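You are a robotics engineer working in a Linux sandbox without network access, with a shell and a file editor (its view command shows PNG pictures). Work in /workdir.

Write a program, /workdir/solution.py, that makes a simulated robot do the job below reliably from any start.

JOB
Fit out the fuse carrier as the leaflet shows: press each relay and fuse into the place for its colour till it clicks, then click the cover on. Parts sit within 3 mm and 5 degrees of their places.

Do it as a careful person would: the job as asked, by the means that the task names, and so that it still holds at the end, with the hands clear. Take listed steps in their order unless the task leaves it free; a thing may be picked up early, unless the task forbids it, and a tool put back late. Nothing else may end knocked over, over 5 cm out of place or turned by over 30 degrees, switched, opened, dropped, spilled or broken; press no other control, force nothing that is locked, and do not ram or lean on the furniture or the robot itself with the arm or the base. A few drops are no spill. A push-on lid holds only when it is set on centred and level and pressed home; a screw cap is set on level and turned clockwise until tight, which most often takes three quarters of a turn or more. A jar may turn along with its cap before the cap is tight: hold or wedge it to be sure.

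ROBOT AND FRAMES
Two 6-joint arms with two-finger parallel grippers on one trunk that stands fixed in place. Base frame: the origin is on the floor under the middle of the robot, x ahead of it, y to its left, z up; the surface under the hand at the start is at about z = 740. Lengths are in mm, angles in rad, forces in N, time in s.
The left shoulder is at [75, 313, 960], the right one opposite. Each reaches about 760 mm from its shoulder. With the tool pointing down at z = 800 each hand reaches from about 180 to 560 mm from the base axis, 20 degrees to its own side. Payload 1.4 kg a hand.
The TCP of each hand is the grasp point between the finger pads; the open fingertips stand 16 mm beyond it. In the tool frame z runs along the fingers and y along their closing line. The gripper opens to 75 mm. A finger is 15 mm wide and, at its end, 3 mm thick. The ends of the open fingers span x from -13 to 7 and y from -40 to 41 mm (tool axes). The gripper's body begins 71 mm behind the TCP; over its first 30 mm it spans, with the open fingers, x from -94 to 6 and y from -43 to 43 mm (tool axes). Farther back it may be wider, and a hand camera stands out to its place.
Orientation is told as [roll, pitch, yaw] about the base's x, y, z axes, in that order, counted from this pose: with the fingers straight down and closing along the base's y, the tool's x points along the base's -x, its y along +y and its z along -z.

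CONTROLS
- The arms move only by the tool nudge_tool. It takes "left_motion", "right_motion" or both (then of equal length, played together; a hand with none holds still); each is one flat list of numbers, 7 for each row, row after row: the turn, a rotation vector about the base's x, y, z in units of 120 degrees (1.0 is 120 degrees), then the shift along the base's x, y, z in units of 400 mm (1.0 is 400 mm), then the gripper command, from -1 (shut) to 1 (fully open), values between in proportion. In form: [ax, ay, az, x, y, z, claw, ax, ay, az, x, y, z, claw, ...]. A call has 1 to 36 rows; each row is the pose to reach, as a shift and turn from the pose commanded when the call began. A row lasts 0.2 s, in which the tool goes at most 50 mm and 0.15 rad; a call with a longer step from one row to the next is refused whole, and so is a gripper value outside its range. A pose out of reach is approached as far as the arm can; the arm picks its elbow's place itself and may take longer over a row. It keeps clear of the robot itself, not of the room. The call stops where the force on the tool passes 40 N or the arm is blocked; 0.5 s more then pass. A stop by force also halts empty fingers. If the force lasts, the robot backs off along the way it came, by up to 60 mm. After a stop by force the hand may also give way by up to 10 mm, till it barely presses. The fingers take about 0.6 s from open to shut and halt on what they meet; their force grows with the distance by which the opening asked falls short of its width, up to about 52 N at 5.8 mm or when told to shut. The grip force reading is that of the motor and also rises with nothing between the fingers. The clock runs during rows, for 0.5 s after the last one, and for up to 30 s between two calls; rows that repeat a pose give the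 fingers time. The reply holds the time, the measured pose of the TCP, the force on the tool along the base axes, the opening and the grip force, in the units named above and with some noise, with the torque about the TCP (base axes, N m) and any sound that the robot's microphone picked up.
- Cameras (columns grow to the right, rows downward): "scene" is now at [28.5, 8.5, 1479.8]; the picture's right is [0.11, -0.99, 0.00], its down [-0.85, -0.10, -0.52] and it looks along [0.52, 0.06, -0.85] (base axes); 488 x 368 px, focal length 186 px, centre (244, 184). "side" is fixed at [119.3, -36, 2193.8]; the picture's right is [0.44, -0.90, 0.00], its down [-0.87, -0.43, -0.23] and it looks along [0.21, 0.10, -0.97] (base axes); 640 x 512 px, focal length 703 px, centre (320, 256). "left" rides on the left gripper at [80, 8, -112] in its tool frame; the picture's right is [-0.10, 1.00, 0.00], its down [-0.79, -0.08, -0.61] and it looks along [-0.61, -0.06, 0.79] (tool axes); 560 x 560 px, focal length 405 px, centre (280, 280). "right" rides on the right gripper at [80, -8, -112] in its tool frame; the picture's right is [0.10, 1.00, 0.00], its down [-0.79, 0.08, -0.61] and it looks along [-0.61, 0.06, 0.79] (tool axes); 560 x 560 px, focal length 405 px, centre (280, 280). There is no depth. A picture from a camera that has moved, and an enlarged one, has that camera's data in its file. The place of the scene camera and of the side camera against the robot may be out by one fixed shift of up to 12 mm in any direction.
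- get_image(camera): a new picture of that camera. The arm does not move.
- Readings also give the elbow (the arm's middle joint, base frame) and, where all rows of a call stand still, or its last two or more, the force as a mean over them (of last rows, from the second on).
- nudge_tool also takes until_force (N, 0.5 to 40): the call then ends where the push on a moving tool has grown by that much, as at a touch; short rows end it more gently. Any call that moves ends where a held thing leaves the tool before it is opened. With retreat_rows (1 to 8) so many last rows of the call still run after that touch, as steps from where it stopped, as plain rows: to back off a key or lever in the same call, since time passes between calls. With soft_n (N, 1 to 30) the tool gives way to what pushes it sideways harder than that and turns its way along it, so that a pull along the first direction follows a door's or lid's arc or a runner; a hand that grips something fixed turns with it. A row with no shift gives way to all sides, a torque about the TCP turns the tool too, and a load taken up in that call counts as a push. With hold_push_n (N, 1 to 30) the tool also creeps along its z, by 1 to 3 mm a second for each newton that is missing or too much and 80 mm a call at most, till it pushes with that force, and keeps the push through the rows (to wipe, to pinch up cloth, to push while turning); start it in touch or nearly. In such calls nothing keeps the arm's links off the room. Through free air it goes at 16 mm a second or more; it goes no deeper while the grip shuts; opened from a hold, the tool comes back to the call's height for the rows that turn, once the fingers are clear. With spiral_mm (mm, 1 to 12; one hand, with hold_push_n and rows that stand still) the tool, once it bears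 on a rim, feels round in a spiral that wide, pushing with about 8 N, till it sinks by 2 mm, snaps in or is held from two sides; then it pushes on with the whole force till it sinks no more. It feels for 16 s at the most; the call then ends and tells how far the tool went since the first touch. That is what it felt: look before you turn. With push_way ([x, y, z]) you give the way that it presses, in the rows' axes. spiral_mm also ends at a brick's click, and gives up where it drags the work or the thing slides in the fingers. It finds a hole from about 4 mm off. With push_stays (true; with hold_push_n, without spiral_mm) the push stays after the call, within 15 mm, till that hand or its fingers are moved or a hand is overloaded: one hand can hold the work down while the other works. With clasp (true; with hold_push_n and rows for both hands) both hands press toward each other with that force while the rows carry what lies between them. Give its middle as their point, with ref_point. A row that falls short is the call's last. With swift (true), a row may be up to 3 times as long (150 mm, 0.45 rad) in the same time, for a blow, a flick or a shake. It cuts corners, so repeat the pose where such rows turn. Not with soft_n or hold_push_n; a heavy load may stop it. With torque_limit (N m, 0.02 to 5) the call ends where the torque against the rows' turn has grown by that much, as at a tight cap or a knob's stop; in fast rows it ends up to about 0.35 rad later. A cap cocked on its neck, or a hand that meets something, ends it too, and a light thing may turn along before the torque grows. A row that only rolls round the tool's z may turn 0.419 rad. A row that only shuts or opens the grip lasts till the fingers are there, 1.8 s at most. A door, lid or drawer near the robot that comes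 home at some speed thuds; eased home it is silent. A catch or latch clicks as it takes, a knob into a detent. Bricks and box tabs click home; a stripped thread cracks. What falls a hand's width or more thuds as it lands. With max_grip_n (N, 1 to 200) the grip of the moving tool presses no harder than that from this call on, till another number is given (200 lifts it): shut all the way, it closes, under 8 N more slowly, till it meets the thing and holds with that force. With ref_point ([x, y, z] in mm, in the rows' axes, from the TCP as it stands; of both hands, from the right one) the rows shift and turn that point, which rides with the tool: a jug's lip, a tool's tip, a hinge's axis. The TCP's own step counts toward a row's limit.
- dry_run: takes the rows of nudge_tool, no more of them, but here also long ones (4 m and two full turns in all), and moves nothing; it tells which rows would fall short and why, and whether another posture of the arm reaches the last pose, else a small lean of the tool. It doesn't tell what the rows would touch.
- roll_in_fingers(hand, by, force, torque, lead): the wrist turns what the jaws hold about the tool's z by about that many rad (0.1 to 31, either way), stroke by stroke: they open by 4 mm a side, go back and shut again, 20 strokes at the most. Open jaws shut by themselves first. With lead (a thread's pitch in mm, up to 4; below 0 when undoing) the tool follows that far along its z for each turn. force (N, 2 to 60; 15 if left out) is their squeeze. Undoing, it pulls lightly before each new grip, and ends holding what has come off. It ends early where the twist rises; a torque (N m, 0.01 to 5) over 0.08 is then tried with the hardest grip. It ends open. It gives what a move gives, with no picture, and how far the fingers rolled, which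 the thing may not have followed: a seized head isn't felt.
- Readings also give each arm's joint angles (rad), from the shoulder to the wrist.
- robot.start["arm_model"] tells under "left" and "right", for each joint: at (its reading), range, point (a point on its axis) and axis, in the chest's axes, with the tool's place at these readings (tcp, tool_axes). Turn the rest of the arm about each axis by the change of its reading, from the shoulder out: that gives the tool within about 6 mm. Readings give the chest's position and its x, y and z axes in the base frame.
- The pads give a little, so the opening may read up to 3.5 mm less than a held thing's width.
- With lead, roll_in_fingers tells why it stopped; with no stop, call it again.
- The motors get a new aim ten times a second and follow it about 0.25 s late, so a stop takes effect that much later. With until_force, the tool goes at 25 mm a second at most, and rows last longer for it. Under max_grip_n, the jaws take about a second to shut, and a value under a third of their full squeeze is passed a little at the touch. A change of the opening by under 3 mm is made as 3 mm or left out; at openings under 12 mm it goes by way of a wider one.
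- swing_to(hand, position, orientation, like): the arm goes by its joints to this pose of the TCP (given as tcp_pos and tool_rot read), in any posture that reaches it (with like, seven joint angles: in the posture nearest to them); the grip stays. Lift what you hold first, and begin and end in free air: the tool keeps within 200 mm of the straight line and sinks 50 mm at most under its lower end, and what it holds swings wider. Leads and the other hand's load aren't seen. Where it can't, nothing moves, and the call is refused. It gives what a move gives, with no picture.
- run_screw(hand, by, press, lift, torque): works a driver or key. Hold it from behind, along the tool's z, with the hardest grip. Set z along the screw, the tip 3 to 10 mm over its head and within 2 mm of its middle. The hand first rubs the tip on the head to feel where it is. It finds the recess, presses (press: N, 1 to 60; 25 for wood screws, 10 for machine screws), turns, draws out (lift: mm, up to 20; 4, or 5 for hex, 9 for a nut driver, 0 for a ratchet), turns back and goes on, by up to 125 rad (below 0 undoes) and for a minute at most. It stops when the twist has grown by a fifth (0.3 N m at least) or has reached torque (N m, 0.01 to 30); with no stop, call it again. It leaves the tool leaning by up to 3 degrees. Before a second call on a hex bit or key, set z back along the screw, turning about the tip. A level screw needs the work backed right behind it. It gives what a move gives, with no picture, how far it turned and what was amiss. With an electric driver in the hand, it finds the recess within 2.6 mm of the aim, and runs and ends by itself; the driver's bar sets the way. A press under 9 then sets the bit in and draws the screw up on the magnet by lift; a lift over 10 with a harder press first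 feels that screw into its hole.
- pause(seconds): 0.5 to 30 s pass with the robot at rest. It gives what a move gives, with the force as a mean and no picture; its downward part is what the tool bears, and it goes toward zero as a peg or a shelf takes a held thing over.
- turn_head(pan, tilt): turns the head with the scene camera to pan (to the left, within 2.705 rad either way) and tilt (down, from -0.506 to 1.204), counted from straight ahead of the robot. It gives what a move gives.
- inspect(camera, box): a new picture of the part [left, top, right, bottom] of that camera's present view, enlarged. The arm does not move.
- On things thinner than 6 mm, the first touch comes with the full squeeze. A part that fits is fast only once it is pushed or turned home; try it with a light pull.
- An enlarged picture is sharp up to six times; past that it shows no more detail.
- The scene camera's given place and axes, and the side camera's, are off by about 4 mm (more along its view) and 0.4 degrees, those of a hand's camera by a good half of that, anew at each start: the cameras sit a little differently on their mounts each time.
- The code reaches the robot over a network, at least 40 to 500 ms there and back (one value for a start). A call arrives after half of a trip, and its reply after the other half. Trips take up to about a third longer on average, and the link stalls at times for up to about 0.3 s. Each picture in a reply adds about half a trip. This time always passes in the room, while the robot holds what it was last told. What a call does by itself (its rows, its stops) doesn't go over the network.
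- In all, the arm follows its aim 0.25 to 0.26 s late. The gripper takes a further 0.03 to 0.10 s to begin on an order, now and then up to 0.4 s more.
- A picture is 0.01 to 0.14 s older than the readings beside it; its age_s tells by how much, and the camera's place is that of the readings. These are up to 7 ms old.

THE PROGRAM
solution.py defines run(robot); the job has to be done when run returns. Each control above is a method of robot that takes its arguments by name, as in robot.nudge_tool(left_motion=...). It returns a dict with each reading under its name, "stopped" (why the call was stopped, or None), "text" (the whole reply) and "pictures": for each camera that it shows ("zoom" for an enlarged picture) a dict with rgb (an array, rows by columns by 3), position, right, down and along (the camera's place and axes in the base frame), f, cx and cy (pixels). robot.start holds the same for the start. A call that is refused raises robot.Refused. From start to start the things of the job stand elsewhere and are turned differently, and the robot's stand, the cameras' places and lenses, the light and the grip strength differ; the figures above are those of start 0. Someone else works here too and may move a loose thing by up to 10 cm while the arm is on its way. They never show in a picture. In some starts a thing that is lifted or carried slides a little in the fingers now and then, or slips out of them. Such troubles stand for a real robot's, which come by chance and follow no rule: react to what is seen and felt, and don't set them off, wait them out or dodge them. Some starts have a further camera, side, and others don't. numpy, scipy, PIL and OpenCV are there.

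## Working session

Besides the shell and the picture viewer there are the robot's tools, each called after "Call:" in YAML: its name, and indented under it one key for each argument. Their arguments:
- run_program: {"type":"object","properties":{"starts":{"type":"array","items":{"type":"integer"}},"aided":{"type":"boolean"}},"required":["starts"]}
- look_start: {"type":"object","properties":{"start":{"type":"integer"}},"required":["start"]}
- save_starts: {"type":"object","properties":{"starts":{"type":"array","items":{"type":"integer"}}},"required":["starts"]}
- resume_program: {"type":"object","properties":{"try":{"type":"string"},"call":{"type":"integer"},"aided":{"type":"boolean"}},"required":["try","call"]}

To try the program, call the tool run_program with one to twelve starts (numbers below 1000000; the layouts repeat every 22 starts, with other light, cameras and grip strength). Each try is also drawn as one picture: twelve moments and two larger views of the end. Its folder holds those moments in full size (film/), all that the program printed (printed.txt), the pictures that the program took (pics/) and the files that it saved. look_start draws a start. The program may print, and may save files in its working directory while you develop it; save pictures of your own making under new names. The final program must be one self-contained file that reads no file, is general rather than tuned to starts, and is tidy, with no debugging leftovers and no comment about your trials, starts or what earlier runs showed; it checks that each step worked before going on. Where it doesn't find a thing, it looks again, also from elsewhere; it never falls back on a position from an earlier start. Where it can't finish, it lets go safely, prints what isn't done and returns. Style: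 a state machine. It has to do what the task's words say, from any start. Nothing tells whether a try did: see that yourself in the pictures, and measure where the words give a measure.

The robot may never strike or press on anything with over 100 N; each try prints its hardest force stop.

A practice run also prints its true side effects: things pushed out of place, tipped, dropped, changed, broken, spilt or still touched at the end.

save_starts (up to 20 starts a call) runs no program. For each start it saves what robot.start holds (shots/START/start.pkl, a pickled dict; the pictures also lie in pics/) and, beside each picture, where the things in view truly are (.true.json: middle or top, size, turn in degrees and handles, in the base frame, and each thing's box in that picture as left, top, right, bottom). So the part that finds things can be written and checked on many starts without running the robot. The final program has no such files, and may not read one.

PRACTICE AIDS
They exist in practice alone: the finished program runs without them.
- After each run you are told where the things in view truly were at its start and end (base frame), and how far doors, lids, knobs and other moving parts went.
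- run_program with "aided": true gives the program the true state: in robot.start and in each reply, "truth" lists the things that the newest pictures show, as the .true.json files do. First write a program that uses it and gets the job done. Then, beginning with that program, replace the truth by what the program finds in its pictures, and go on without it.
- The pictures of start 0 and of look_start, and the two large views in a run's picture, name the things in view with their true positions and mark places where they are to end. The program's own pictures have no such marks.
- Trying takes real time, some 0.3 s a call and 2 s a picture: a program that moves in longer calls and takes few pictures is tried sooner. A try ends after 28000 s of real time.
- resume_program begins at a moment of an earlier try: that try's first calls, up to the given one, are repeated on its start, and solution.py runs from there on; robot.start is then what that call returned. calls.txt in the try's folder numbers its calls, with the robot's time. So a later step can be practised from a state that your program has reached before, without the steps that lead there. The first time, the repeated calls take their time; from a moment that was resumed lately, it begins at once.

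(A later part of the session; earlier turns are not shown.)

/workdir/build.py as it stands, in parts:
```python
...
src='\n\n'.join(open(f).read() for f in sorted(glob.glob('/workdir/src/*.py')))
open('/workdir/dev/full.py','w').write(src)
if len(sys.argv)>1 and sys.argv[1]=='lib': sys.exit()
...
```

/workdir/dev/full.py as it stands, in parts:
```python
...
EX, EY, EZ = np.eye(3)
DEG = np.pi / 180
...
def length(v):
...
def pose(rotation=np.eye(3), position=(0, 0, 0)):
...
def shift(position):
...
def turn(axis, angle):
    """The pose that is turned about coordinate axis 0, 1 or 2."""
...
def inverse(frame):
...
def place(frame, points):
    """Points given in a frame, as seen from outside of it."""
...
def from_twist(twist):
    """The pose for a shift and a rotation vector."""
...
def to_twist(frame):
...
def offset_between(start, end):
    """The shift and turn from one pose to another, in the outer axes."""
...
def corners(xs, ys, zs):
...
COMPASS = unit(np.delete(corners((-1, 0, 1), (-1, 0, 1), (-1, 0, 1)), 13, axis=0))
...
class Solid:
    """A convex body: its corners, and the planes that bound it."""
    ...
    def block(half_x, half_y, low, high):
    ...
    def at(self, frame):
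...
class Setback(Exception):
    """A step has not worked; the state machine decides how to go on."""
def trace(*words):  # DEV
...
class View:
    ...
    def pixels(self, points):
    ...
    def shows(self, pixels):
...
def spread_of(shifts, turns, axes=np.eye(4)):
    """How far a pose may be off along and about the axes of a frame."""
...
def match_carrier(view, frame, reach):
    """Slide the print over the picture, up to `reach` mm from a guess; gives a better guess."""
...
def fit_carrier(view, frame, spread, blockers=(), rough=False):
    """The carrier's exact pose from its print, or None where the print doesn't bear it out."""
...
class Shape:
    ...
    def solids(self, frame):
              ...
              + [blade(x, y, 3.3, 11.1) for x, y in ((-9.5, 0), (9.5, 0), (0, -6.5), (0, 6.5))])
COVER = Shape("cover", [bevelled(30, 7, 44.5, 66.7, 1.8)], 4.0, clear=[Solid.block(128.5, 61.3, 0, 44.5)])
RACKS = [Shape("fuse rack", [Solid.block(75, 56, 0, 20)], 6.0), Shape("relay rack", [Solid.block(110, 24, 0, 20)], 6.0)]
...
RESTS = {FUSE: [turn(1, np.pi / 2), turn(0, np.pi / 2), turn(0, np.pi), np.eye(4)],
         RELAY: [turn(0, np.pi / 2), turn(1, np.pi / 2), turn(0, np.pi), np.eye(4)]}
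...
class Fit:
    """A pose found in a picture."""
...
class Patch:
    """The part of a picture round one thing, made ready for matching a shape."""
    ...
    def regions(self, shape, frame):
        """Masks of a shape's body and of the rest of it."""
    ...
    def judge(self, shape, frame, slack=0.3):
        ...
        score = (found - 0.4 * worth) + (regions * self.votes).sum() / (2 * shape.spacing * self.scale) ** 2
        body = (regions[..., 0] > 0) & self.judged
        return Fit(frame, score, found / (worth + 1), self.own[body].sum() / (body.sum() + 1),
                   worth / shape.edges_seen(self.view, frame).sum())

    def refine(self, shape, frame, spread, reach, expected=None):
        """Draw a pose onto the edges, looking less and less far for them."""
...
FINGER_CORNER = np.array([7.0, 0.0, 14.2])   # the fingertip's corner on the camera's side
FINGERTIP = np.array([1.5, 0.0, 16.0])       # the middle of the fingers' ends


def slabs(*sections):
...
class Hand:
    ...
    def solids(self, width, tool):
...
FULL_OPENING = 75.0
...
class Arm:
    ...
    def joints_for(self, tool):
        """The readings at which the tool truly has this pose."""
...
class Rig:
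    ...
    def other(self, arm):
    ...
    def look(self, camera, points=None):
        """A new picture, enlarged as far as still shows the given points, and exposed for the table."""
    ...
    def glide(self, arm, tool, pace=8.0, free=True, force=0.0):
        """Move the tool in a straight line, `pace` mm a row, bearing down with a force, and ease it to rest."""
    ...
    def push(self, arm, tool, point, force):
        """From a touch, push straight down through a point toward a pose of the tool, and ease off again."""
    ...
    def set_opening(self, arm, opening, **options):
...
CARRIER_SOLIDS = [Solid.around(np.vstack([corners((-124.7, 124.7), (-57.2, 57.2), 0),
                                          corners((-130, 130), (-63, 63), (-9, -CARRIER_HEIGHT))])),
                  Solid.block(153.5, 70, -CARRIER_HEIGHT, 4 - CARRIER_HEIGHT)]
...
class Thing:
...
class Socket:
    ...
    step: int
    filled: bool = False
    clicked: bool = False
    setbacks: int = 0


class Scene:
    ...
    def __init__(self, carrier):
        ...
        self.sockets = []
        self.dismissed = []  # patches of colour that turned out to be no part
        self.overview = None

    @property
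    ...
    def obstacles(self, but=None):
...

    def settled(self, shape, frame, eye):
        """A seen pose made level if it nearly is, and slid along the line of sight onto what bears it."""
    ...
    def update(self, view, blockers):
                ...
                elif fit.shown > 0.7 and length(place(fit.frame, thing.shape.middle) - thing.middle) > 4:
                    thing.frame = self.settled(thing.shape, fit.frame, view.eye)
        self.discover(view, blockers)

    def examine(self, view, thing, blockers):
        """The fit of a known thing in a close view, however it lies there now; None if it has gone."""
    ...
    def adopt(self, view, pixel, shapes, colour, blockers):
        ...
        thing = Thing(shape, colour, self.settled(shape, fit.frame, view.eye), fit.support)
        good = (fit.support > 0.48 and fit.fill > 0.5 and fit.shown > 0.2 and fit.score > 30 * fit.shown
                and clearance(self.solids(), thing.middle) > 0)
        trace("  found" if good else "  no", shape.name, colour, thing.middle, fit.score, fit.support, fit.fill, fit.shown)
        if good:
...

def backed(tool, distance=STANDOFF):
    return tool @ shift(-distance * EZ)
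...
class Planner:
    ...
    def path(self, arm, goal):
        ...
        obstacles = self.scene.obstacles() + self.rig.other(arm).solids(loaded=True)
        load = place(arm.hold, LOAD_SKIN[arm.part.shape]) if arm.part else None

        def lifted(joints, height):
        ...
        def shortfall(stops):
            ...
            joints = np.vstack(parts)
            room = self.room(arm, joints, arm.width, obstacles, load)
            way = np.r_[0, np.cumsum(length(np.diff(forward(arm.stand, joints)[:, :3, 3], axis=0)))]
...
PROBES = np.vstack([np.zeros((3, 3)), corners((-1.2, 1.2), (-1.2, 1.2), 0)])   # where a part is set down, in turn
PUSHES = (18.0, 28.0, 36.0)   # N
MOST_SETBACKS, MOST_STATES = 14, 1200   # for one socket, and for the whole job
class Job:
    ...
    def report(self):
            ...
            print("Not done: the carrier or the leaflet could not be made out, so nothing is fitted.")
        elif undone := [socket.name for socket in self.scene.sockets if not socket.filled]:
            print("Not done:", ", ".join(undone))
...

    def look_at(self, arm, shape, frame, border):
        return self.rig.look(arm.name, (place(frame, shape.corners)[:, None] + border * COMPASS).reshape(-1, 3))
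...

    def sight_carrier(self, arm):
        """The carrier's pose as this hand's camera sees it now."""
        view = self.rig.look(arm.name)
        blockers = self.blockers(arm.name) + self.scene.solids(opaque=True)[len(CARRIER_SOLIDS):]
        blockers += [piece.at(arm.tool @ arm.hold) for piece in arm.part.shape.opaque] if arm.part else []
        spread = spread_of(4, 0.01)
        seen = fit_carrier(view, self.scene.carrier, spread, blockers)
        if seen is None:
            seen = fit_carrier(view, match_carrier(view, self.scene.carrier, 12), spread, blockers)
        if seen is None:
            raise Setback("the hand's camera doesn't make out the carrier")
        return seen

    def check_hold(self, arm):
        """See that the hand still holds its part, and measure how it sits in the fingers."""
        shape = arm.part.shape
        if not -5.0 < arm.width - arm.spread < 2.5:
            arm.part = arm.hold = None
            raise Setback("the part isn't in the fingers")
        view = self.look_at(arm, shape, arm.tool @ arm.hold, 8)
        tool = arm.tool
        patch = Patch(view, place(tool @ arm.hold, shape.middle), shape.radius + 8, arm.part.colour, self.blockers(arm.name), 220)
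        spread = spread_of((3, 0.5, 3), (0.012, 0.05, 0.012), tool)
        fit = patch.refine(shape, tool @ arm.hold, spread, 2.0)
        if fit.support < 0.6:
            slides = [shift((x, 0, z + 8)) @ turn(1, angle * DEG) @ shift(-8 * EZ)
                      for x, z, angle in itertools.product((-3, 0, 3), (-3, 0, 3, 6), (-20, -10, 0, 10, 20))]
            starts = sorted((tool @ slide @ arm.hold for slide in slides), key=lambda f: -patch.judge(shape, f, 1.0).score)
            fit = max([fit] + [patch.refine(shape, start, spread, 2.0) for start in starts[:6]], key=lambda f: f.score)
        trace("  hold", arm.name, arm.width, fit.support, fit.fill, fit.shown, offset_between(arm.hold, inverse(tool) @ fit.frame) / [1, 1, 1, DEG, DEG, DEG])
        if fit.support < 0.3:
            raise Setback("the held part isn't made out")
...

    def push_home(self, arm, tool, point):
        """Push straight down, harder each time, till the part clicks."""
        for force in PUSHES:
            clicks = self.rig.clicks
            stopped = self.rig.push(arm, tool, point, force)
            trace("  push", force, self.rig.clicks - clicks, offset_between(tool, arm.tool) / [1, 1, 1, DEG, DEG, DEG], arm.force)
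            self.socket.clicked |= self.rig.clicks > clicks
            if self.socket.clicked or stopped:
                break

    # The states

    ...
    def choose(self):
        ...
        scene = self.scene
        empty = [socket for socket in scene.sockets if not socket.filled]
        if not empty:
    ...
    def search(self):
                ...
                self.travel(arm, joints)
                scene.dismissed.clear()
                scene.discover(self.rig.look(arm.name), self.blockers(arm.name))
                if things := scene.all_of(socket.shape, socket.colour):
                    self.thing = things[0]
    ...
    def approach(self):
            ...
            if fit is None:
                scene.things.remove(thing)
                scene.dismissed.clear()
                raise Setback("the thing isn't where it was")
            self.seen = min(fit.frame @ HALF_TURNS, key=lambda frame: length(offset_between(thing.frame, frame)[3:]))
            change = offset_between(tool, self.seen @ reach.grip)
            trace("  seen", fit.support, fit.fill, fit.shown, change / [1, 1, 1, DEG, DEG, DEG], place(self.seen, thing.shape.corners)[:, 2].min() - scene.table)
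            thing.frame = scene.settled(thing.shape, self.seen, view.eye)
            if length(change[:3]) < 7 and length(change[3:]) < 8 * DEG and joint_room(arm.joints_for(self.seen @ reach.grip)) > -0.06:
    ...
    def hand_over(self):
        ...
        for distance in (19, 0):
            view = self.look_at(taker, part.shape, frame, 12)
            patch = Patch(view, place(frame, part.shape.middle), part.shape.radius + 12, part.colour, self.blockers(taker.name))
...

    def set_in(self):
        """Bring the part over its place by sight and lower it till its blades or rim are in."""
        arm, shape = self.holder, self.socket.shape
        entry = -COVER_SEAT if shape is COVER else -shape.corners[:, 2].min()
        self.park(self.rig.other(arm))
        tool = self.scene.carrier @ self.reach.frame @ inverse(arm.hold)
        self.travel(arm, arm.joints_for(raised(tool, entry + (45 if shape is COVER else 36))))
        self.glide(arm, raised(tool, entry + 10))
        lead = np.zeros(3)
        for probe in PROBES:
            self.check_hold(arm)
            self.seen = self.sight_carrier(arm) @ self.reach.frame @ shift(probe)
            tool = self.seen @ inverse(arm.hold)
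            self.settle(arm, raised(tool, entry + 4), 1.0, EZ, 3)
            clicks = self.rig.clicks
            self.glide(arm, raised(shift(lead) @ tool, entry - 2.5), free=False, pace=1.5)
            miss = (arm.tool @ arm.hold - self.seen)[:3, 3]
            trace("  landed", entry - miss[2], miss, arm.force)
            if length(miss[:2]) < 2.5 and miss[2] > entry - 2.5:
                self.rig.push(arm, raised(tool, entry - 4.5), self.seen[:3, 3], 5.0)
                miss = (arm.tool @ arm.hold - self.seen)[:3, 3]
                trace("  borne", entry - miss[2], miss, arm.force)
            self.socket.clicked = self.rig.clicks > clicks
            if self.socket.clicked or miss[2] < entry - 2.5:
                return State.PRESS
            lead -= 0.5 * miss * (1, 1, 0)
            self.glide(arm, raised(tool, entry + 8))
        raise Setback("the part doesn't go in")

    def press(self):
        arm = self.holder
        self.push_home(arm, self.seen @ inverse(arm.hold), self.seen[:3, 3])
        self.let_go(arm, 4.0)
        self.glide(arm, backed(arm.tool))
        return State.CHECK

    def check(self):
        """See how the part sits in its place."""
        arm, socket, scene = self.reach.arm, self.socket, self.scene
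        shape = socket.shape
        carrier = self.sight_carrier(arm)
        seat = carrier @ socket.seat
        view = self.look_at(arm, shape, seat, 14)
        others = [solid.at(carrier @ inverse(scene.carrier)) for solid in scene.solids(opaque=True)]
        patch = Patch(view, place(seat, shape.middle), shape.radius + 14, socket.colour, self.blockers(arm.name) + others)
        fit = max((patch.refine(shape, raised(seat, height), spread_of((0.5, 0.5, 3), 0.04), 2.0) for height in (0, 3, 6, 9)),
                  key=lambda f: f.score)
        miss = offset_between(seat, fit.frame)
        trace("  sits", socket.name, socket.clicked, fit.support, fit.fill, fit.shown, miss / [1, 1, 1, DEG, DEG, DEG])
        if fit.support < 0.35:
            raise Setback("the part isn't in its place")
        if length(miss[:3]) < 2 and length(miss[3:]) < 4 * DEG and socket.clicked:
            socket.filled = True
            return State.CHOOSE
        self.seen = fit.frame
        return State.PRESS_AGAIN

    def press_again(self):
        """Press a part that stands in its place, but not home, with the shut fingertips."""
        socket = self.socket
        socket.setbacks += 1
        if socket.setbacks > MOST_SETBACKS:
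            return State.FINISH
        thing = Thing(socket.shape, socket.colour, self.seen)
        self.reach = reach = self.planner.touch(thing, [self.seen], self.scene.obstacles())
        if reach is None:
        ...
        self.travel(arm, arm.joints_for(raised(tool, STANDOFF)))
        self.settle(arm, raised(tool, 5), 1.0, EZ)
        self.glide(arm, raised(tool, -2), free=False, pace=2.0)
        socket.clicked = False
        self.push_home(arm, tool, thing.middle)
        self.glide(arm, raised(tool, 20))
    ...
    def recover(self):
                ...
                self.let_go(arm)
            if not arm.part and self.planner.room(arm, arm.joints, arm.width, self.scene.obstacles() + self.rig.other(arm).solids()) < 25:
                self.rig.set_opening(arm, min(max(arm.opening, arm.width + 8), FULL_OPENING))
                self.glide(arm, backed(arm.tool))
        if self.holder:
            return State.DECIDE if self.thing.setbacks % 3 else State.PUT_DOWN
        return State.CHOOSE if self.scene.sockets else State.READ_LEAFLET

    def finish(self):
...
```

View /workdir/v/m1.png

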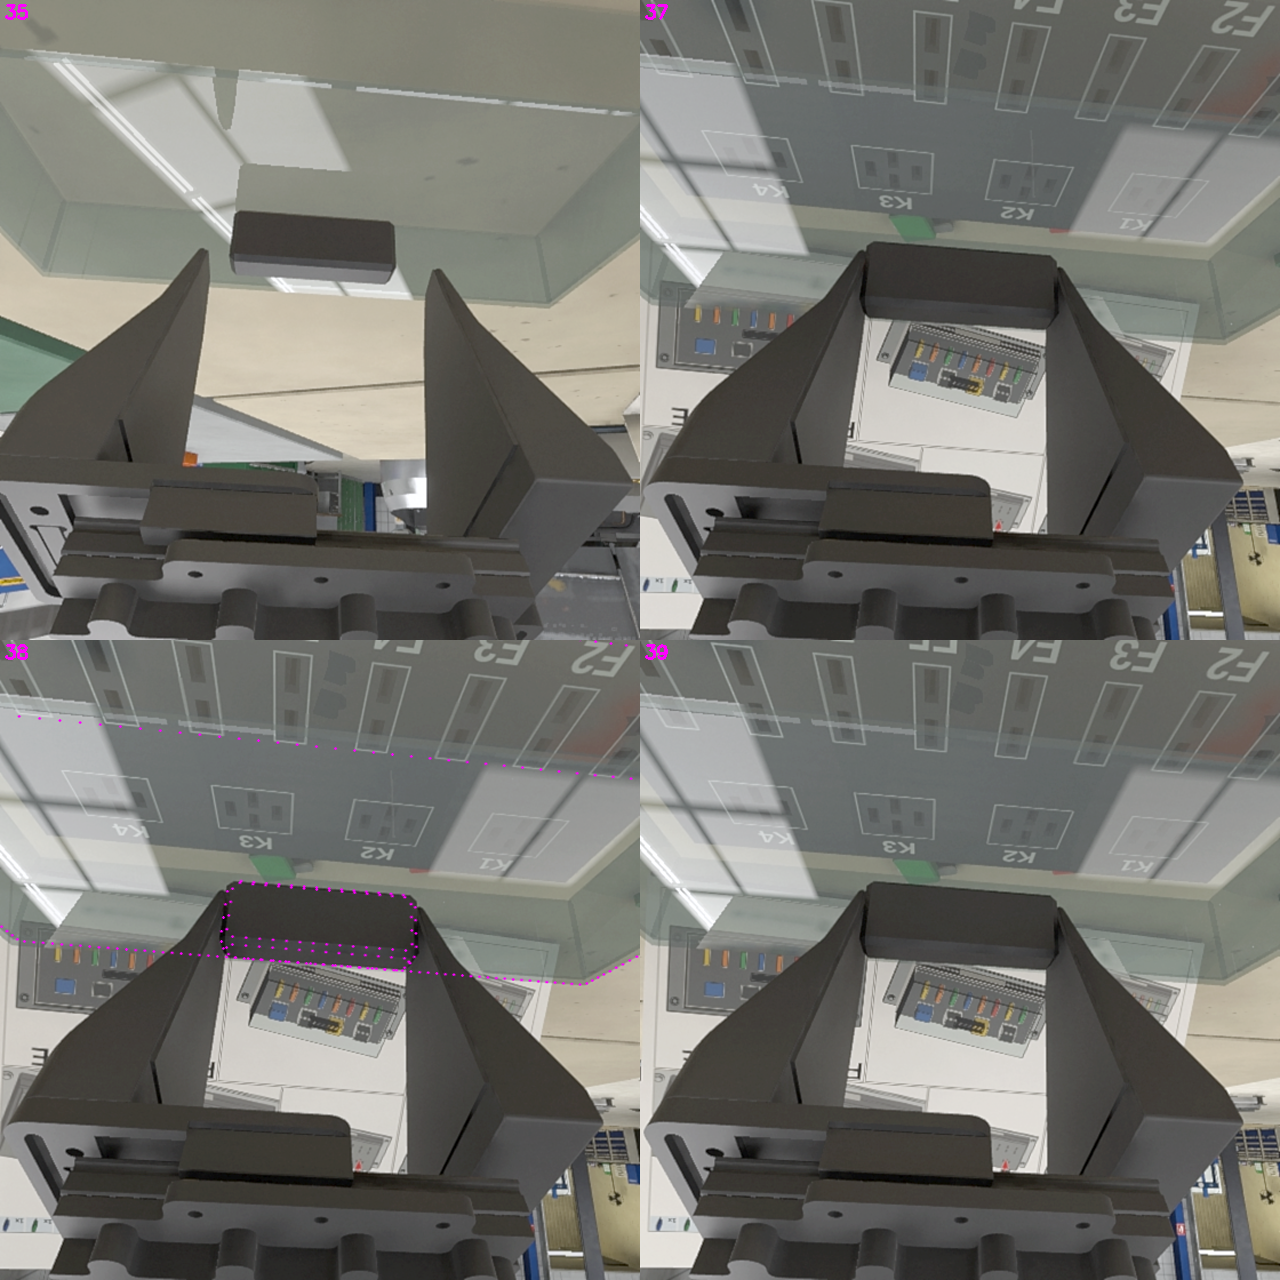

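```bash
cd /workdir && cat dev/x5.py; cat runs/022_start4/log.txt | cut -c1-200 | head -40; ls runs/021_start4/views runs/022_start4/views
```

```text
def cov(): return [(t['centre'], t['yaw'], t['tilt'], t['foot_top_z']) for t in _TRUTH[0] if 'cover' in t['name']]
def run(robot):
    job = resumed(robot, '/workdir/runs/020_start4/states/0122_PRESS.pkl'); rig, sc = job.rig, job.scene
    arm = job.holder; tool = job.seen @ inverse(arm.hold); point = job.seen[:3, 3]
    def look(): rig.look('scene', place(sc.carrier, corners((-170, 170), (-100, 100), (0, 60)))); trace(cov())
    look()
    st = arm.strain(arm.joints, point, 1.); goal = arm.joints_for(tool); trace('q', arm.joints, 'strain36', 36 * st); last = 0
    for f in (6, 12, 18, 24, 30, 36, 0):
        rig.send(arm, goal + arm.lag.expected(0) + np.outer(np.linspace(last, f, 5)[1:], st)); last = f
        trace(f, 'force', arm.force, 'torque', arm.torque / 1000, offset_between(tool, arm.tool) / [1, 1, 1, DEG, DEG, DEG], 'model', np.linalg.solve(arm.levers().T, -STIFFNESS * (arm.aim - arm.joints)) / [1,1,1,1e3,1e3,1e3])
        look()
c123 v1 100s [([491.0, 19.0, 812.0], -89.0, 2, [775.0, 849.0])]
c123 v1 100s q [ 0.73 0.79 1.29 0.55 -0.34 0.67] strain36 [-0. 0.23 0.14 0.25 0.13 0.01]
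c124 v1 101s 6 force [0. 0.1 2.8] torque [-0.02 -0.23 -0.07] [-1.15 1.82 2.35 0.18 -0.1 0.12] model [ 2.35 2.88 4.82 -0.67 0.66 -0.28]
c125 v2 102s [([491.0, 19.0, 812.0], -89.0, 2, [775.0, 849.0])]
c126 v2 103s 12 force [-2. 0.1 7.8] torque [ 0. -0.51 0.03] [-2.52 2.06 -0.48 0.23 0.31 0.19] model [ 1.95 2.7 9.96 -0.59 0.46 -0.23]
c127 v3 104s [([491.0, 19.0, 812.0], -89.0, 2, [774.0, 849.0])]
c128 v3 106s 18 force [-0.9 0.7 14.4] torque [-0.16 -0.44 0.07] [-4.87 1.56 -3.44 0.04 0.74 0.19] model [-0.51 1.11 14.85 -0.19 -0.27 -0.08]
c129 v4 106s [([491.0, 19.0, 811.0], -89.0, 3, [772.0, 849.0])]
c130 v4 107s 24 force [-2.1 -0.5 18. ] torque [ 0.08 -0.43 0.01] [-6.23 1.91 -5.86 -0.12 1.45 0.54] model [ 5.54 6.51 21.35 -1.39 1.22 -0.47]
c131 v5 108s [([491.0, 19.0, 811.0], -89.0, 3, [772.0, 850.0])]
c132 v5 109s 30 force [ 0.5 1.4 24.8] torque [ 0. -0.39 0.04] [-8.68 1.52 -9.91 -0.26 1.92 0.66] model [ 2.82 4.25 25.84 -0.81 0.33 -0.24]
c133 v6 110s [([491.0, 19.0, 811.0], -89.0, 3, [772.0, 849.0])]
c134 v6 111s 36 force [-0.2 -0.7 27.8] torque [ 0.49 -0.57 0.18] [-13. 1.99 -17.75 0.27 3.51 1.02] model [ 3.35 3.15 29.69 -0.47 0.13 -0.05]
c135 v7 112s [([490.0, 18.0, 809.0], -89.0, 4, [772.0, 847.0])]
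c136 v7 114s 0 force [-1.4 -0.6 -1.9] torque [0.04 0.02 0.02] [-4.02 0.92 1.57 0.05 0.64 0.39] model [-0.1 0.34 -1.07 -0.07 0.25 -0.05]
c137 v8 114s [([490.0, 18.0, 811.0], -89.0, 4, [772.0, 849.0])]
runs/021_start4/views:
0001.pkl
0002.pkl
0003.pkl
0004.pkl
0005.pkl
0006.pkl
0007.pkl
0008.pkl
0009.pkl
0010.pkl
0011.pkl
0012.pkl
0013.pkl
0014.pkl
0015.pkl
0016.pkl
0017.pkl
0018.pkl
0019.pkl
0020.pkl
0021.pkl

runs/022_start4/views:
0001.pkl
0002.pkl
0003.pkl
0004.pkl
0005.pkl
0006.pkl
0007.pkl
0008.pkl
```

```bash
cd /workdir && cat > /tmp/e2.py <<'E'
import sys; sys.path.insert(0,'/workdir/dev')
from rep import *
rep('''    filled: bool = False
    clicked: bool = False
    setbacks: int = 0
''','''    filled: bool = False    # a part stands in it
    clicked: bool = False
    home: bool = False      # and that part has been seen to sit right
    landings: int = 0
    presses: int = 0
    setbacks: float = 0
''')
redef("def settled",'''
    def settled(self, shape, frame, view):
        """A seen pose made level if it nearly is, and put onto what bears it; from afar, along the line of sight."""
        middle = place(frame, shape.middle)
        up = frame[:3, :3] @ np.round(frame[2, :3])
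        if up[2] > np.cos(4 * DEG) * length(up):
            frame = shift(middle) @ from_twist(np.r_[0, 0, 0, np.cross(up, EZ)]) @ shift(-middle) @ frame
        levels = [self.table, self.level_under(middle) if shape in RESTS else self.table]
        rise = min((level - place(frame, shape.corners)[:, 2].min() for level in levels), key=abs)
        way = view.eye - middle if view.camera == "scene" else EZ
        return shift(way * np.clip(rise, -5, 5) / way[2]) @ frame
''')
rep("fit.frame, view.eye)","fit.frame, view)",2)
rep("self.seen, view.eye)","self.seen, view)")
rep("clear=[Solid.block(128.5, 61.3, 0, 44.5)]","clear=[Solid.block(128.3, 61.3, 0, 44.5)]")
rep("PUSHES = (18.0, 28.0, 36.0)","PUSHES = (22.0, 32.0, 42.0)")
rep("for socket in self.scene.sockets if not socket.filled]:","for socket in self.scene.sockets if not socket.home]:")
rep("for socket in scene.sockets if not socket.filled]","for socket in scene.sockets if not socket.home]")
redef("def look_at",'''
    def look_at(self, camera, shape, frame, border):
        return self.rig.look(camera, (place(frame, shape.corners)[:, None] + border * COMPASS).reshape(-1, 3))
''')
rep("self.look_at(arm,","self.look_at(arm.name,",0)
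rep("self.look_at(taker,","self.look_at(taker.name,")
redef("def sight_carrier",'''
    def sight_carrier(self, arm):
        """The carrier's pose as this hand's camera sees it now, or None."""
        view = self.rig.look(arm.name)
        blockers = self.blockers(arm.name) + self.scene.solids(opaque=True)[len(CARRIER_SOLIDS):]
        blockers += [piece.at(arm.tool @ arm.hold) for piece in arm.part.shape.opaque] if arm.part else []
        spread = spread_of(4, 0.01)
        seen = fit_carrier(view, self.scene.carrier, spread, blockers)
        if seen is None:
            seen = fit_carrier(view, match_carrier(view, self.scene.carrier, 12), spread, blockers)
        return seen

    def sight_seat(self, arm):
        """Measure the held part and its seat against each other; gives the seat's pose."""
        self.check_hold(arm)
        carrier = self.sight_carrier(arm)
        if self.socket.shape is COVER:   # only the head sees the whole of it
            carrier = self.scene.carrier if carrier is None else carrier
            frame = arm.tool @ arm.hold
            view = self.look_at("scene", COVER, frame, 15)
            view.frame = carrier @ inverse(self.scene.carrier) @ view.frame
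            patch = Patch(view, place(frame, COVER.middle), COVER.radius + 15, "dark", self.blockers("scene"), 330)
            fit = max((patch.refine(COVER, frame @ shift(start), spread_of((3, 3, 0.01), (1e-4, 1e-4, 0.02)), 3)
                       for start in corners((0, -3, 3), (0, -3, 3), 0)), key=lambda f: f.score)
            trace("  head sees cover", fit.support, fit.shown, offset_between(frame, fit.frame) / [1, 1, 1, DEG, DEG, DEG], to_twist(inverse(carrier) @ fit.frame))
            if fit.support > 0.4:
                arm.hold = inverse(arm.tool) @ fit.frame
        if carrier is None:
            raise Setback("the hand's camera doesn't make out the carrier")
        return carrier @ self.reach.frame
''')
rep('''        spread = spread_of((3, 0.5, 3), (0.012, 0.05, 0.012), tool)
''','''        spread = spread_of((3, 0.5, 0.02 if shape is COVER else 3), (0.012, 0.05, 0.012), tool @ TOWARD_FINGERTIPS)
''')
rep('''# the middle of the fingers' ends
''','''# the middle of the fingers' ends
TOWARD_FINGERTIPS = turn(1, -30 * DEG)       # axes whose z is the camera's line of sight to them
''')
redef("def push_home",'''
    def push_home(self, arm, tool, point):
        """Push straight down, harder each time, till the part clicks."""
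        clicks = self.rig.clicks
        for force in PUSHES:
            stopped = self.rig.push(arm, tool, point, force)
            trace("  push", force, self.rig.clicks - clicks, offset_between(tool, arm.tool) / [1, 1, 1, DEG, DEG, DEG], arm.force)
            if self.rig.clicks > clicks or stopped:
                break
        self.socket.clicked |= self.rig.clicks > clicks
''')
redef("def set_in",'''
    def set_in(self):
        """Bring the part over its place by sight and lower it till its blades or rim are in."""
        arm, socket = self.holder, self.socket
        entry, hover = socket.depth(socket.seat), 9 if socket.shape is COVER else 4
        self.park(self.rig.other(arm))
        tool = self.scene.carrier @ self.reach.frame @ inverse(arm.hold)
        self.travel(arm, arm.joints_for(raised(tool, entry + 28 + 2 * hover)))
        self.glide(arm, raised(tool, entry + hover + 6))
        lead = np.zeros(3)
        for _ in range(4):
            self.seen = self.sight_seat(arm) @ shift(PROBES[socket.landings % len(PROBES)])
            socket.landings += 1
            tool = self.seen @ inverse(arm.hold)
            self.settle(arm, raised(tool, entry + hover), 1.0, EZ, 3)
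            clicks = self.rig.clicks
            self.glide(arm, raised(shift(lead) @ tool, entry - 2.5), free=False, pace=1.5)
            miss = (arm.tool @ arm.hold - self.seen)[:3, 3]
            trace("  landed", entry - miss[2], miss, arm.force)
            if length(miss[:2]) < 2.5 and miss[2] > entry - 2.5:
                self.rig.push(arm, raised(tool, entry - 4.5), self.seen[:3, 3], 5.0)
                miss = (arm.tool @ arm.hold - self.seen)[:3, 3]
                trace("  borne", entry - miss[2], miss, arm.force)
            socket.clicked = self.rig.clicks > clicks
            if socket.clicked or miss[2] < entry - 2.5:
                return State.PRESS
            lead -= 0.5 * miss * (1, 1, 0)
            self.glide(arm, raised(tool, entry + hover + 4))
        raise Setback("the part doesn't go in")
''')
rep('''    setbacks: float = 0
''','''    setbacks: float = 0

    def depth(self, frame):
        """How far all of the part's blades, or its whole rim, are in at a pose in the carrier's frame."""
        points = self.shape.corners
        return -place(frame, points[points[:, 2] < points[:, 2].min() + 0.1])[:, 2].max()
''')
redef("def press(self)",'''
    def press(self):
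        """Press the part home and let go; one that neither clicks nor stands in its place is lifted off again."""
        arm, socket = self.holder, self.socket
        self.push_home(arm, self.seen @ inverse(arm.hold), self.seen[:3, 3])
        if not socket.clicked:
            seat = self.sight_seat(arm)
            depth = socket.depth(socket.seat @ inverse(seat) @ arm.tool @ arm.hold)
            trace("  no click", depth)
            if depth < 2:
                raise Setback("the part has caught beside its place")
        self.let_go(arm, 4.0)
        socket.filled, socket.presses = True, 0
        self.glide(arm, backed(arm.tool))
        return State.CHECK
''')
redef("def check(self)",'''
    def check(self):
        """See how the part sits in its place: with the hand's camera and, if that leaves a doubt, with the head's."""
        socket, scene = self.socket, self.scene
        seat, fits = scene.carrier @ socket.seat, []
        for fit in self.sight_socket():
            miss = offset_between(seat, fit.frame)
            trace("  sits", socket.name, socket.clicked, fit.support, fit.fill, fit.shown, miss / [1, 1, 1, DEG, DEG, DEG])
            if fit.fill > 0.4 and (fit.support > 0.35 or socket.clicked):
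                fits.append(fit)
                sunk = socket.depth(inverse(scene.carrier) @ fit.frame) > socket.depth(socket.seat) - 2
                socket.home = sunk and length(miss[:2]) < 2 and length(miss[3:]) < 4 * DEG and (socket.clicked or socket.presses > 1)
                if socket.home:
                    return State.CHOOSE
        if not fits:
            socket.filled = False
            raise Setback("the part isn't in its place")
        self.seen = max(fits, key=lambda fit: fit.support).frame
        if socket.presses < 3:
            return State.PRESS_AGAIN
        socket.filled = False
        self.thing = Thing(socket.shape, socket.colour, self.seen)
        scene.things.append(self.thing)
        return State.APPROACH
''')
rep('''    def check_hold(self, arm):
''','''    def sight_socket(self):
        """The fits of the part in the socket, first in the hand's camera and then in the head's."""
        arm, socket, scene = self.reach.arm, self.socket, self.scene
        shape, seat = socket.shape, scene.carrier @ socket.seat
        for camera in (arm.name, "scene")[shape is COVER:]:
            if camera == "scene":
                self.park(arm)
            carrier = scene.carrier if camera == "scene" else self.sight_carrier(arm)
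            if carrier is not None:
                view = self.look_at(camera, shape, carrier @ socket.seat, 14)
                view.frame = scene.carrier @ inverse(carrier) @ view.frame
                others = [] if shape is COVER else scene.solids(socket, opaque=True)
                patch = Patch(view, place(seat, shape.middle), shape.radius + 14, socket.colour, self.blockers(camera) + others, 250)
                spread = spread_of((0.05, 0.05, 3), 0.03) if camera == "scene" else spread_of((0.5, 0.5, 3), 0.04)
                yield max((patch.refine(shape, raised(seat, height), spread, 2.0) for height in (0, 3, 6, 9)), key=lambda f: f.score)

    def check_hold(self, arm):
''')
rep('''        socket.setbacks += 1
        if socket.setbacks > MOST_SETBACKS:
''','''        socket.presses += 1
        socket.setbacks += 1
        if socket.setbacks > MOST_SETBACKS:
''')
rep("self.planner.touch(thing, [self.seen], self.scene.obstacles())","self.planner.touch(thing, [self.seen], self.scene.obstacles(socket))")
rep('''        self.settle(arm, raised(tool, 5), 1.0, EZ)
''','''        self.settle(arm, raised(tool, 9), 1.0, EZ)
''')
rep('''        socket.clicked = False
        self.push_home''','''        self.push_home''')
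rep('''            if not arm.part and self.planner.room(arm, arm.joints, arm.width, self.scene.obstacles() + self.rig.other(arm).solids()) < 25:
                self.rig.set_opening(arm, min(max(arm.opening, arm.width + 8), FULL_OPENING))
                self.glide(arm, backed(arm.tool))
''','''            if arm.part and self.planner.room(arm, arm.joints, arm.width, self.scene.obstacles(), load_skin(arm)) < 10:
                self.glide(arm, raised(arm.tool, 20))
            elif not arm.part and self.planner.room(arm, arm.joints, arm.width, self.scene.obstacles() + self.rig.other(arm).solids()) < 25:
                self.rig.set_opening(arm, min(max(arm.opening, arm.width + 8), FULL_OPENING))
                self.glide(arm, backed(arm.tool))
''')
rep("        load = place(arm.hold, LOAD_SKIN[arm.part.shape]) if arm.part else None\n","")
rep("room = self.room(arm, joints, arm.width, obstacles, load)","room = self.room(arm, joints, arm.width, obstacles, load_skin(arm))")
rep('''def backed(tool''','''def load_skin(arm):
    return place(arm.hold, LOAD_SKIN[arm.part.shape]) if arm.part else None


def backed(tool''')
rep('''        return State.CHOOSE if self.scene.sockets else State.READ_LEAFLET
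''','''        if self.socket and self.socket.filled and not self.socket.home:
            return State.CHECK
        return State.CHOOSE if self.scene.sockets else State.READ_LEAFLET
''')
E
python /tmp/e2.py && cat dev/none.py; echo 'MOST_SETBACKS, MOST_STATES = 7, 330' > dev/mid.py && python build.py dev/mid.py && python -m pyflakes dev/full.py 2>&1 | head
```

```text
python3.13: No module named pyflakes
```

Call:
run_program:
  starts: [5,6]
  aided: true

```text
start 5: the program ran to its end; ended at 1093 s after 581 calls; force stops 0; side effects: none; picture: runs/023_start5/film.png
truly, at the start (base frame, mm): blade fuse middle [507.0, 133.0, 744.0], turned -13.0 degrees; blade fuse middle [571.0, 396.0, 744.0], turned 55.0 degrees; blade fuse middle [374.0, 69.0, 744.0], turned 119.0 degrees; blade fuse middle [706.0, 290.0, 744.0], turned 153.0 degrees; blade fuse middle [632.0, 198.0, 744.0], turned -133.0 degrees; blade fuse middle [638.0, -63.0, 744.0], turned 174.0 degrees; blade fuse middle [398.0, -58.0, 744.0], turned 49.0 degrees; blade fuse middle [588.0, -31.0, 744.0], turned -73.0 degrees; relay middle [287.0, -47.0, 752.0], turned 131.0 degrees; relay middle [313.0, -373.0, 752.0], turned -1.0 degrees; relay middle [618.0, -121.0, 752.0], turned 39.0 degrees; relay middle [321.0, -294.0, 752.0], turned 136.0 degrees; fuse cover middle [580.0, -384.0, 773.0], turned 78.0 degrees; relay rack middle [401.0, -334.0, 750.0], turned -96.0 degrees; fuse rack middle [500.0, 228.0, 750.0], turned -96.0 degrees
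truly, at the end (base frame, mm): blade fuse middle [507.0, 133.0, 744.0], turned -13.0 degrees; blade fuse middle [571.0, 396.0, 744.0], turned 55.0 degrees; blade fuse middle [374.0, 69.0, 744.0], turned 119.0 degrees; blade fuse middle [706.0, 290.0, 744.0], turned 153.0 degrees; blade fuse middle [632.0, 198.0, 744.0], turned -133.0 degrees; blade fuse middle [638.0, -63.0, 744.0], turned 174.0 degrees; blade fuse middle [398.0, -58.0, 744.0], turned 49.0 degrees; blade fuse middle [588.0, -31.0, 744.0], turned -73.0 degrees; relay middle [531.0, 37.0, 789.0], turned 84.0 degrees; relay middle [524.0, -18.0, 789.0], turned -96.0 degrees; relay middle [518.0, -74.0, 789.0], turned 83.0 degrees; relay middle [512.0, -129.0, 789.0], turned -96.0 degrees; fuse cover middle [580.0, -384.0, 773.0], turned 78.0 degrees; relay rack middle [401.0, -334.0, 750.0], turned -96.0 degrees
Not done: K3, F1, F2, F3, F4, F5, F6, F7, F8, cover

start 6: the program ran to its end; ended at 1592 s after 739 calls; force stops 0; side effects: none; picture: runs/023_start6/film.png
truly, at the start (base frame, mm): blade fuse middle [434.0, 239.0, 744.0], turned -59.0 degrees; blade fuse middle [706.0, -13.0, 744.0], turned 169.0 degrees; blade fuse middle [489.0, 59.0, 744.0], turned 163.0 degrees; blade fuse middle [404.0, 72.0, 744.0], turned 62.0 degrees; blade fuse middle [654.0, -158.0, 744.0], turned -88.0 degrees; blade fuse middle [523.0, 107.0, 746.0], turned 123.0 degrees; blade fuse middle [367.0, -16.0, 744.0], turned -44.0 degrees; blade fuse middle [721.0, 88.0, 744.0], turned 82.0 degrees; relay middle [328.0, -381.0, 752.0], turned 93.0 degrees; relay middle [376.0, -116.0, 752.0], turned -33.0 degrees; relay middle [337.0, -166.0, 752.0], turned 87.0 degrees; relay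 middle [612.0, -221.0, 754.0], turned 78.0 degrees; fuse cover middle [602.0, -482.0, 773.0], turned -119.0 degrees; fuse rack middle [584.0, 191.0, 750.0], turned -101.0 degrees; relay rack middle [438.0, -360.0, 750.0], turned -101.0 degrees
truly, at the end (base frame, mm): blade fuse middle [434.0, 239.0, 744.0], turned -59.0 degrees; blade fuse middle [706.0, -13.0, 744.0], turned 169.0 degrees; blade fuse middle [489.0, 59.0, 744.0], turned 163.0 degrees; blade fuse middle [404.0, 72.0, 744.0], turned 62.0 degrees; blade fuse middle [654.0, -158.0, 744.0], turned -88.0 degrees; blade fuse middle [523.0, 107.0, 746.0], turned 123.0 degrees; blade fuse middle [367.0, -16.0, 744.0], turned -44.0 degrees; blade fuse middle [721.0, 88.0, 744.0], turned 82.0 degrees; relay middle [599.0, -1.0, 789.0], turned 78.0 degrees; relay middle [587.0, -56.0, 789.0], turned 79.0 degrees; relay middle [576.0, -111.0, 789.0], turned 78.0 degrees; relay middle [612.0, -221.0, 754.0], turned 78.0 degrees; fuse cover middle [602.0, -482.0, 773.0], turned -119.0 degrees; relay rack middle [438.0, -360.0, 750.0], turned -101.0 degrees
Not done: K4, F1, F2, F3, F4, F5, F6, F7, F8, cover
```

```bash
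cd /workdir; for r in 023_start5 023_start6; do echo $r; dev/lg $r | grep -E "SETBACK|sits|calibrated|push|landed|borne|dropped|TEXT|no click" | cut -c1-170; done
```

```text
023_start5
c74 v29 92s calibrated [494.62 -44.26 779.85] [(array([-0.04,  0.27, -0.4 ,  0.76,  0.57, -0.7 ]), array([ 0.17, -2.54,  1.72])), (array([ 0.61, -0.15,  0.12, -1.16, -1.8
c121 v41 140s   landed -0.19 [ 2.69 2.51 11.29] [0.6 0. 3.7]
c128 v43 146s   landed 1.70 [-0.81 -0.74 9.4 ] [ 2.7 1.8 -0.4]
c129 v43 148s   borne 5.38 [-0.12 0.16 5.72] [-2. -1.2 3.3]
c130 v43 152s   TEXT heard: snap
c130 v43 152s   push 22.00 1 [-0.22 -0.15 -0.31 0.23 0.03 0.02] [-3.4 -0.5 -5.3]
c134 v45 155s   sits K1 True 0.89 0.81 0.78 [ 0.02 0.03 -0.11 0.16 0.09 0.19]
c192 v57 217s   landed 3.28 [1.1 0.67 7.82] [ 0.2 -0.9 3.3]
c193 v57 222s   TEXT heard: snap
c193 v57 222s   push 22.00 1 [ 0.19 0.2 -0.55 0.12 0.06 0.11] [-3. 4.4 2.7]
c197 v59 225s   sits K2 True 0.88 1.00 0.94 [-0.49 0.1 0.05 0.22 0.22 -0.11]
c301 v77 330s   landed -0.63 [ 1.52 1.93 11.73] [2.8 1.2 1.7]
c302 v77 331s   borne 0.38 [ 0.63 2.34 10.72] [-2.7 -0.5 2.5]
c308 v79 337s   landed 2.72 [-0.76 -0.47 8.38] [-2.6 -1.2 -0.7]
c309 v79 341s   TEXT heard: snap
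c309 v79 341s   push 22.00 1 [-0.66 0.32 -0.2 -0.13 -0.01 -0.12] [-3.5 -2.1 0.3]
c313 v81 344s   sits K3 True 0.86 0.00 0.96 [ 0.07 -0.53 0.19 -0.02 -0.12 -0.27]
c315 v82 346s   sits K3 True 0.76 0.17 0.77 [ 0. -0.01 -0.24 0.05 -0.45 -0.52]
c315 v82 346s SETBACK the part isn't in its place
c378 v104 432s SETBACK no black relay is to be seen
c442 v126 513s SETBACK no black relay is to be seen
c507 v139 585s   landed 2.56 [ 0.41 -0.37 8.54] [ 0.8 -0.3 3.6]
c508 v139 589s   TEXT heard: snap
c508 v139 589s   push 22.00 1 [ 0.25 -0.31 0.57 -0.02 0.01 -0.13] [-1.8 -1.6 2.8]
c512 v141 592s   sits K4 True 0.84 1.00 0.96 [-0.02 -0.36 0.55 -0.75 -0.06 -0.04]
c554 v154 648s SETBACK the thing is out of reach
c568 v156 660s SETBACK the thing is out of reach
c581 v158 672s SETBACK the thing is out of reach
023_start6
c76 v30 104s calibrated [551.97 -76.41 779.8 ] [(array([-0.15,  0.42,  0.32,  0.61,  1.05, -2.2 ]), array([0.32, 0.82, 1.81])), (array([ 0.26,  0.56, -1.05,  1.76, -0.44,
c163 v48 195s   landed 1.83 [-0.05 -1.59 9.27] [-1.7 1.6 0.5]
c164 v48 197s   borne 3.82 [-0.49 -0.67 7.28] [-1.4 1.2 1.6]
c165 v48 202s   TEXT heard: snap
c165 v48 202s   push 22.00 1 [-0.24 -0.83 -0.62 0.14 0.06 -0.02] [-1.5 1.1 -0.2]
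c169 v50 204s   sits K1 True 0.85 0.92 0.76 [ 0.11 0. -0.2 0.15 0.21 -0.22]
c210 v60 251s   landed 2.67 [0.14 0.19 8.43] [-0.8 -0.2 0.3]
c211 v60 256s   TEXT heard: snap
c211 v60 256s   push 22.00 1 [-0.41 0.54 -0.52 0.37 0.08 -0.29] [-0.7 0. -2. ]
c215 v62 258s   sits K2 True 0.91 0.99 0.71 [ 0.11 -0. -0.03 0.49 0.01 -0.13]
c273 v74 325s   landed 2.87 [0.07 1.6 8.23] [-2.4 0.8 -0.9]
c274 v74 330s   TEXT heard: snap
c274 v74 330s   push 22.00 1 [-0.25 1.61 -0.12 0.46 0.08 -0.16] [-0.3 -1.9 4.4]
c278 v76 333s   sits K3 True 0.90 0.00 0.78 [ 0.03 -0.01 -0.08 0.36 -0.01 -0.29]
c280 v77 335s   sits K3 True 0.79 0.78 0.83 [ 0. 0. -0.2 -0.27 0. -0.62]
c295 v80 342s SETBACK the thing isn't where it was
c360 v102 438s SETBACK no blue relay is to be seen
c423 v124 535s SETBACK no blue relay is to be seen
c486 v146 618s SETBACK no blue relay is to be seen
c549 v168 703s SETBACK no blue relay is to be seen
c612 v190 786s SETBACK no blue relay is to be seen
c675 v212 881s SETBACK no blue relay is to be seen
c738 v234 968s SETBACK no blue relay is to be seen
```

```bash
cd /workdir && cat dev/show.py; awk '{c=substr($1,2)+0} c>=280 && c<=330' runs/023_start6/log.txt | cut -c1-150 | head -40; grep "relay blue" runs/023_start6/log.txt | head -5 | cut -c1-150; cd dev; cat > t1.py <<'E'
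from off import *
ims=[]
for run,n in (('023_start5',81),('023_start5',82),('023_start6',76),('023_start6',80)):
    v=lv(run,n); ims.append(label(cv2.resize(bgr(v),(400,400),interpolation=cv2.INTER_AREA),n))
mont(ims,4,'/workdir/v/m1.png')
E
python t1.py
```

```text
from off import *
run=sys.argv[1]; ims=[]
for n in sys.argv[2:]:
    v=lv(run,int(n)); im=bgr(v); k=420/max(im.shape[:2]); im=cv2.resize(im,None,fx=k,fy=k,interpolation=cv2.INTER_AREA)
    o=np.zeros((420,420,3),np.uint8); o[:im.shape[0],:im.shape[1]]=im; ims.append(label(o,f'{n} {v.camera}'))
c=3 if len(ims)!=4 else 2
while len(ims)%c: ims.append(ims[0]*0)
cv2.imwrite('/workdir/v/m1.png',np.vstack([np.hstack(ims[i:i+c]) for i in range(0,len(ims),c)]))
c280 v77 335s   sits K3 True 0.79 0.78 0.83 [ 0. 0. -0.2 -0.27 0. -0.62]
c280 v77 335s STATE CHOOSE K3 t=513
c293 v79 340s STATE APPROACH K4 t=513
c293 v79 340s   reach left blue [218.93 349.44 766.1 ] 42.00 [15.]
c293 v79 340s   path left 1 -4.00
c295 v80 342s   examined -1.23 0.74 0.00 0.04
c295 v80 342s SETBACK the thing isn't where it was
c295 v80 342s STATE RECOVER K4 t=519
c297 v80 343s STATE CHOOSE K4 t=523
c297 v80 343s   path left 1 -11.50
c311 v82 350s   no fuse orange [ 406.8 -434.73 768.62] 11.61 0.48 0.81 0.96
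c311 v82 352s   no relay orange [ 407.58 -378.09 784.25] 7.66 0.43 0.80 1.00
c311 v82 352s   no relay black [190.09 277.02 766.1 ] -28.30 0.08 0.40 0.51
c311 v82 353s   no relay black [ 443.34 -262.51 764.52] 10.31 0.49 0.00 0.97
c311 v82 353s STATE SEARCH K4 t=526
c311 v82 353s   path right 1 -11.50
c313 v83 358s   no relay black [ 603.47 -208.89 766.1 ] 2.10 0.32 0.68 0.45
c313 v83 358s   path right 1 -11.50
c315 v84 361s   no relay blue [ 616.47 -222.6 753.21] 84.70 0.71 0.82 0.92
c315 v84 363s   no relay blue [ 619.4 -223.22 753.79] 80.08 0.62 0.90 0.95
c315 v84 364s   no relay black [ 590.52 -214.18 757.06] 20.82 0.36 0.87 0.76
c315 v84 364s   path right 1 -11.50
c317 v85 366s   path right 1 -11.50
c318 v85 369s   path left 1 -11.50
c320 v86 371s   path left 1 -11.50
c321 v86 373s   path right 1 -11.50
c323 v87 377s   no relay blue [ 618.37 -221.22 753.19] 74.30 0.67 0.70 0.93
c323 v87 378s   no relay black [ 607.72 -220.26 756.59] 36.08 0.43 0.83 0.80
c323 v87 378s   path right 1 -11.50
c324 v87 381s   path left 1 -11.50
c326 v88 385s   no fuse red [490.85 60.76 744.3 ] 62.07 0.81 0.98 0.55
c326 v88 385s   path left 1 -11.50
c327 v88 388s   path right 1 -11.50
c329 v89 390s   path right 1 -11.50
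c22 v5 22s   found relay blue [216.25 356.68 766.3 ] 56.40 0.60 0.95 0.29
c91 v34 112s   no relay blue [221.55 353.61 754.8 ] 45.87 0.32 0.97 0.37
c91 v34 114s   no relay blue [216.68 336.46 766.1 ] 55.26 0.49 0.86 0.71
c315 v84 361s   no relay blue [ 616.47 -222.6 753.21] 84.70 0.71 0.82 0.92
c315 v84 363s   no relay blue [ 619.4 -223.22 753.79] 80.08 0.62 0.90 0.95
```

View /workdir/v/m1.png

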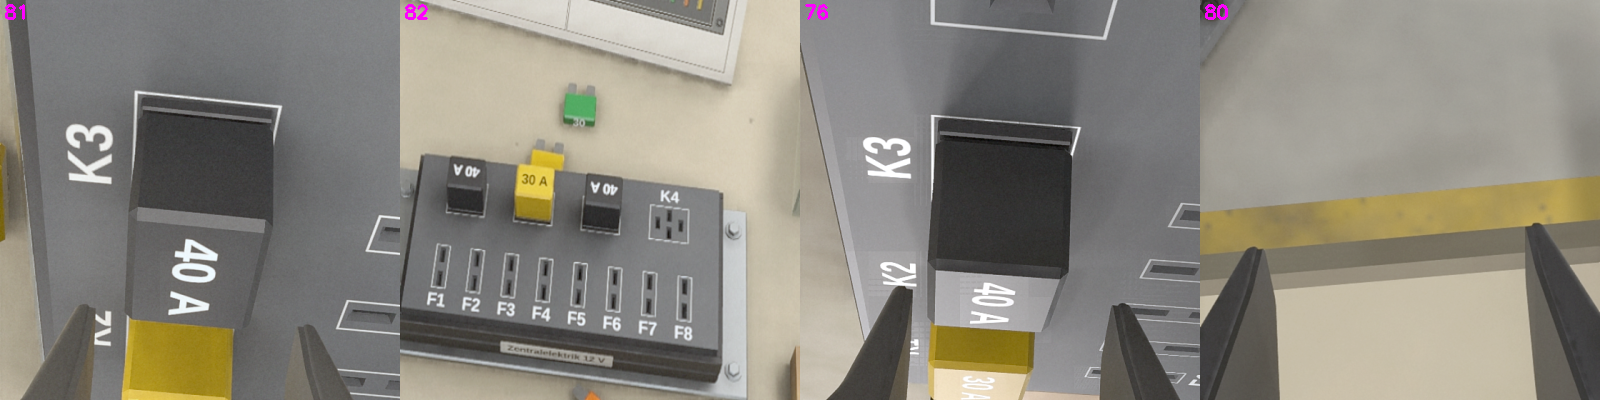

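```bash
cd /workdir && grep "found fuse blue" runs/023_start6/log.txt | head -3 | cut -c1-150; cat > /tmp/e3.py <<'E'
import sys; sys.path.insert(0,'/workdir/dev')
from rep import *
rep('''        body = (regions[..., 0] > 0) & self.judged
        return Fit(frame, score, found / (worth + 1), self.own[body].sum() / (body.sum() + 1),
''','''        body, doubt = (regions[..., 0] > 0) & self.judged, 0.03 * regions[..., 0].sum() + 1
        return Fit(frame, score, found / (worth + 1), (self.own[body].sum() + 0.45 * doubt) / (body.sum() + doubt),
''')
rep("others = [] if shape is COVER else scene.solids(socket, opaque=True)","others = [] if shape is COVER else scene.solids(socket, opaque=True)[len(CARRIER_SOLIDS):]")
rep('''        self.dismissed = []  # patches of colour that turned out to be no part
''','''        self.dismissed = []  # patches of colour that turned out to be no part
        self.refuted = []    # things that a close look didn't bear out
''')
rep('''        good = (fit.support > 0.48 and fit.fill > 0.5 and fit.shown > 0.2 and fit.score > 30 * fit.shown
                and clearance(self.solids(), thing.middle) > 0)
''','''        ruled_out = [t.solids()[0] for t in self.refuted if view.camera == "scene" and (t.shape, t.colour) == (shape, colour)]
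        good = (fit.support > 0.48 and fit.fill > 0.5 and fit.shown > 0.2 and fit.score > 30 * fit.shown
                and clearance(self.solids() + ruled_out, thing.middle) > 0)
''')
rep('''    def examine(self, view, thing, blockers):''','''    def review(self, view, colour, blockers):
        """Make out anew the loose parts of one colour in a hand's view, and any others that aren't known."""
        self.things = [thing for thing in self.things if thing.colour != colour or not view.shows(view.pixels(thing.middle))
                       or hidden_by(blockers + self.solids(thing, True), thing.middle, view.eye, 0)]
        self.dismissed.clear()
        self.discover(view, blockers)

    def examine(self, view, thing, blockers):''')
rep('''                scene.dismissed.clear()
                scene.discover(self.rig.look(arm.name), self.blockers(arm.name))
''','''                scene.review(self.rig.look(arm.name), socket.colour, self.blockers(arm.name))
''')
rep('''                scene.things.remove(thing)
                scene.dismissed.clear()
''','''                scene.things.remove(thing)
                scene.refuted.append(thing)
                scene.dismissed.clear()
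''')
E
python /tmp/e3.py && python build.py dev/mid.py
```

```text
c22 v5 21s   found fuse blue [ 646.5 -155.83 744.5 ] 69.01 0.80 0.86 1.00
c22 v5 22s   found fuse blue [ 611.66 -213.36 763.34] 47.58 0.67 0.82 1.00
c331 v90 394s   found fuse blue [ 614.67 -237.67 752.09] 11.15 0.75 0.86 0.21
```

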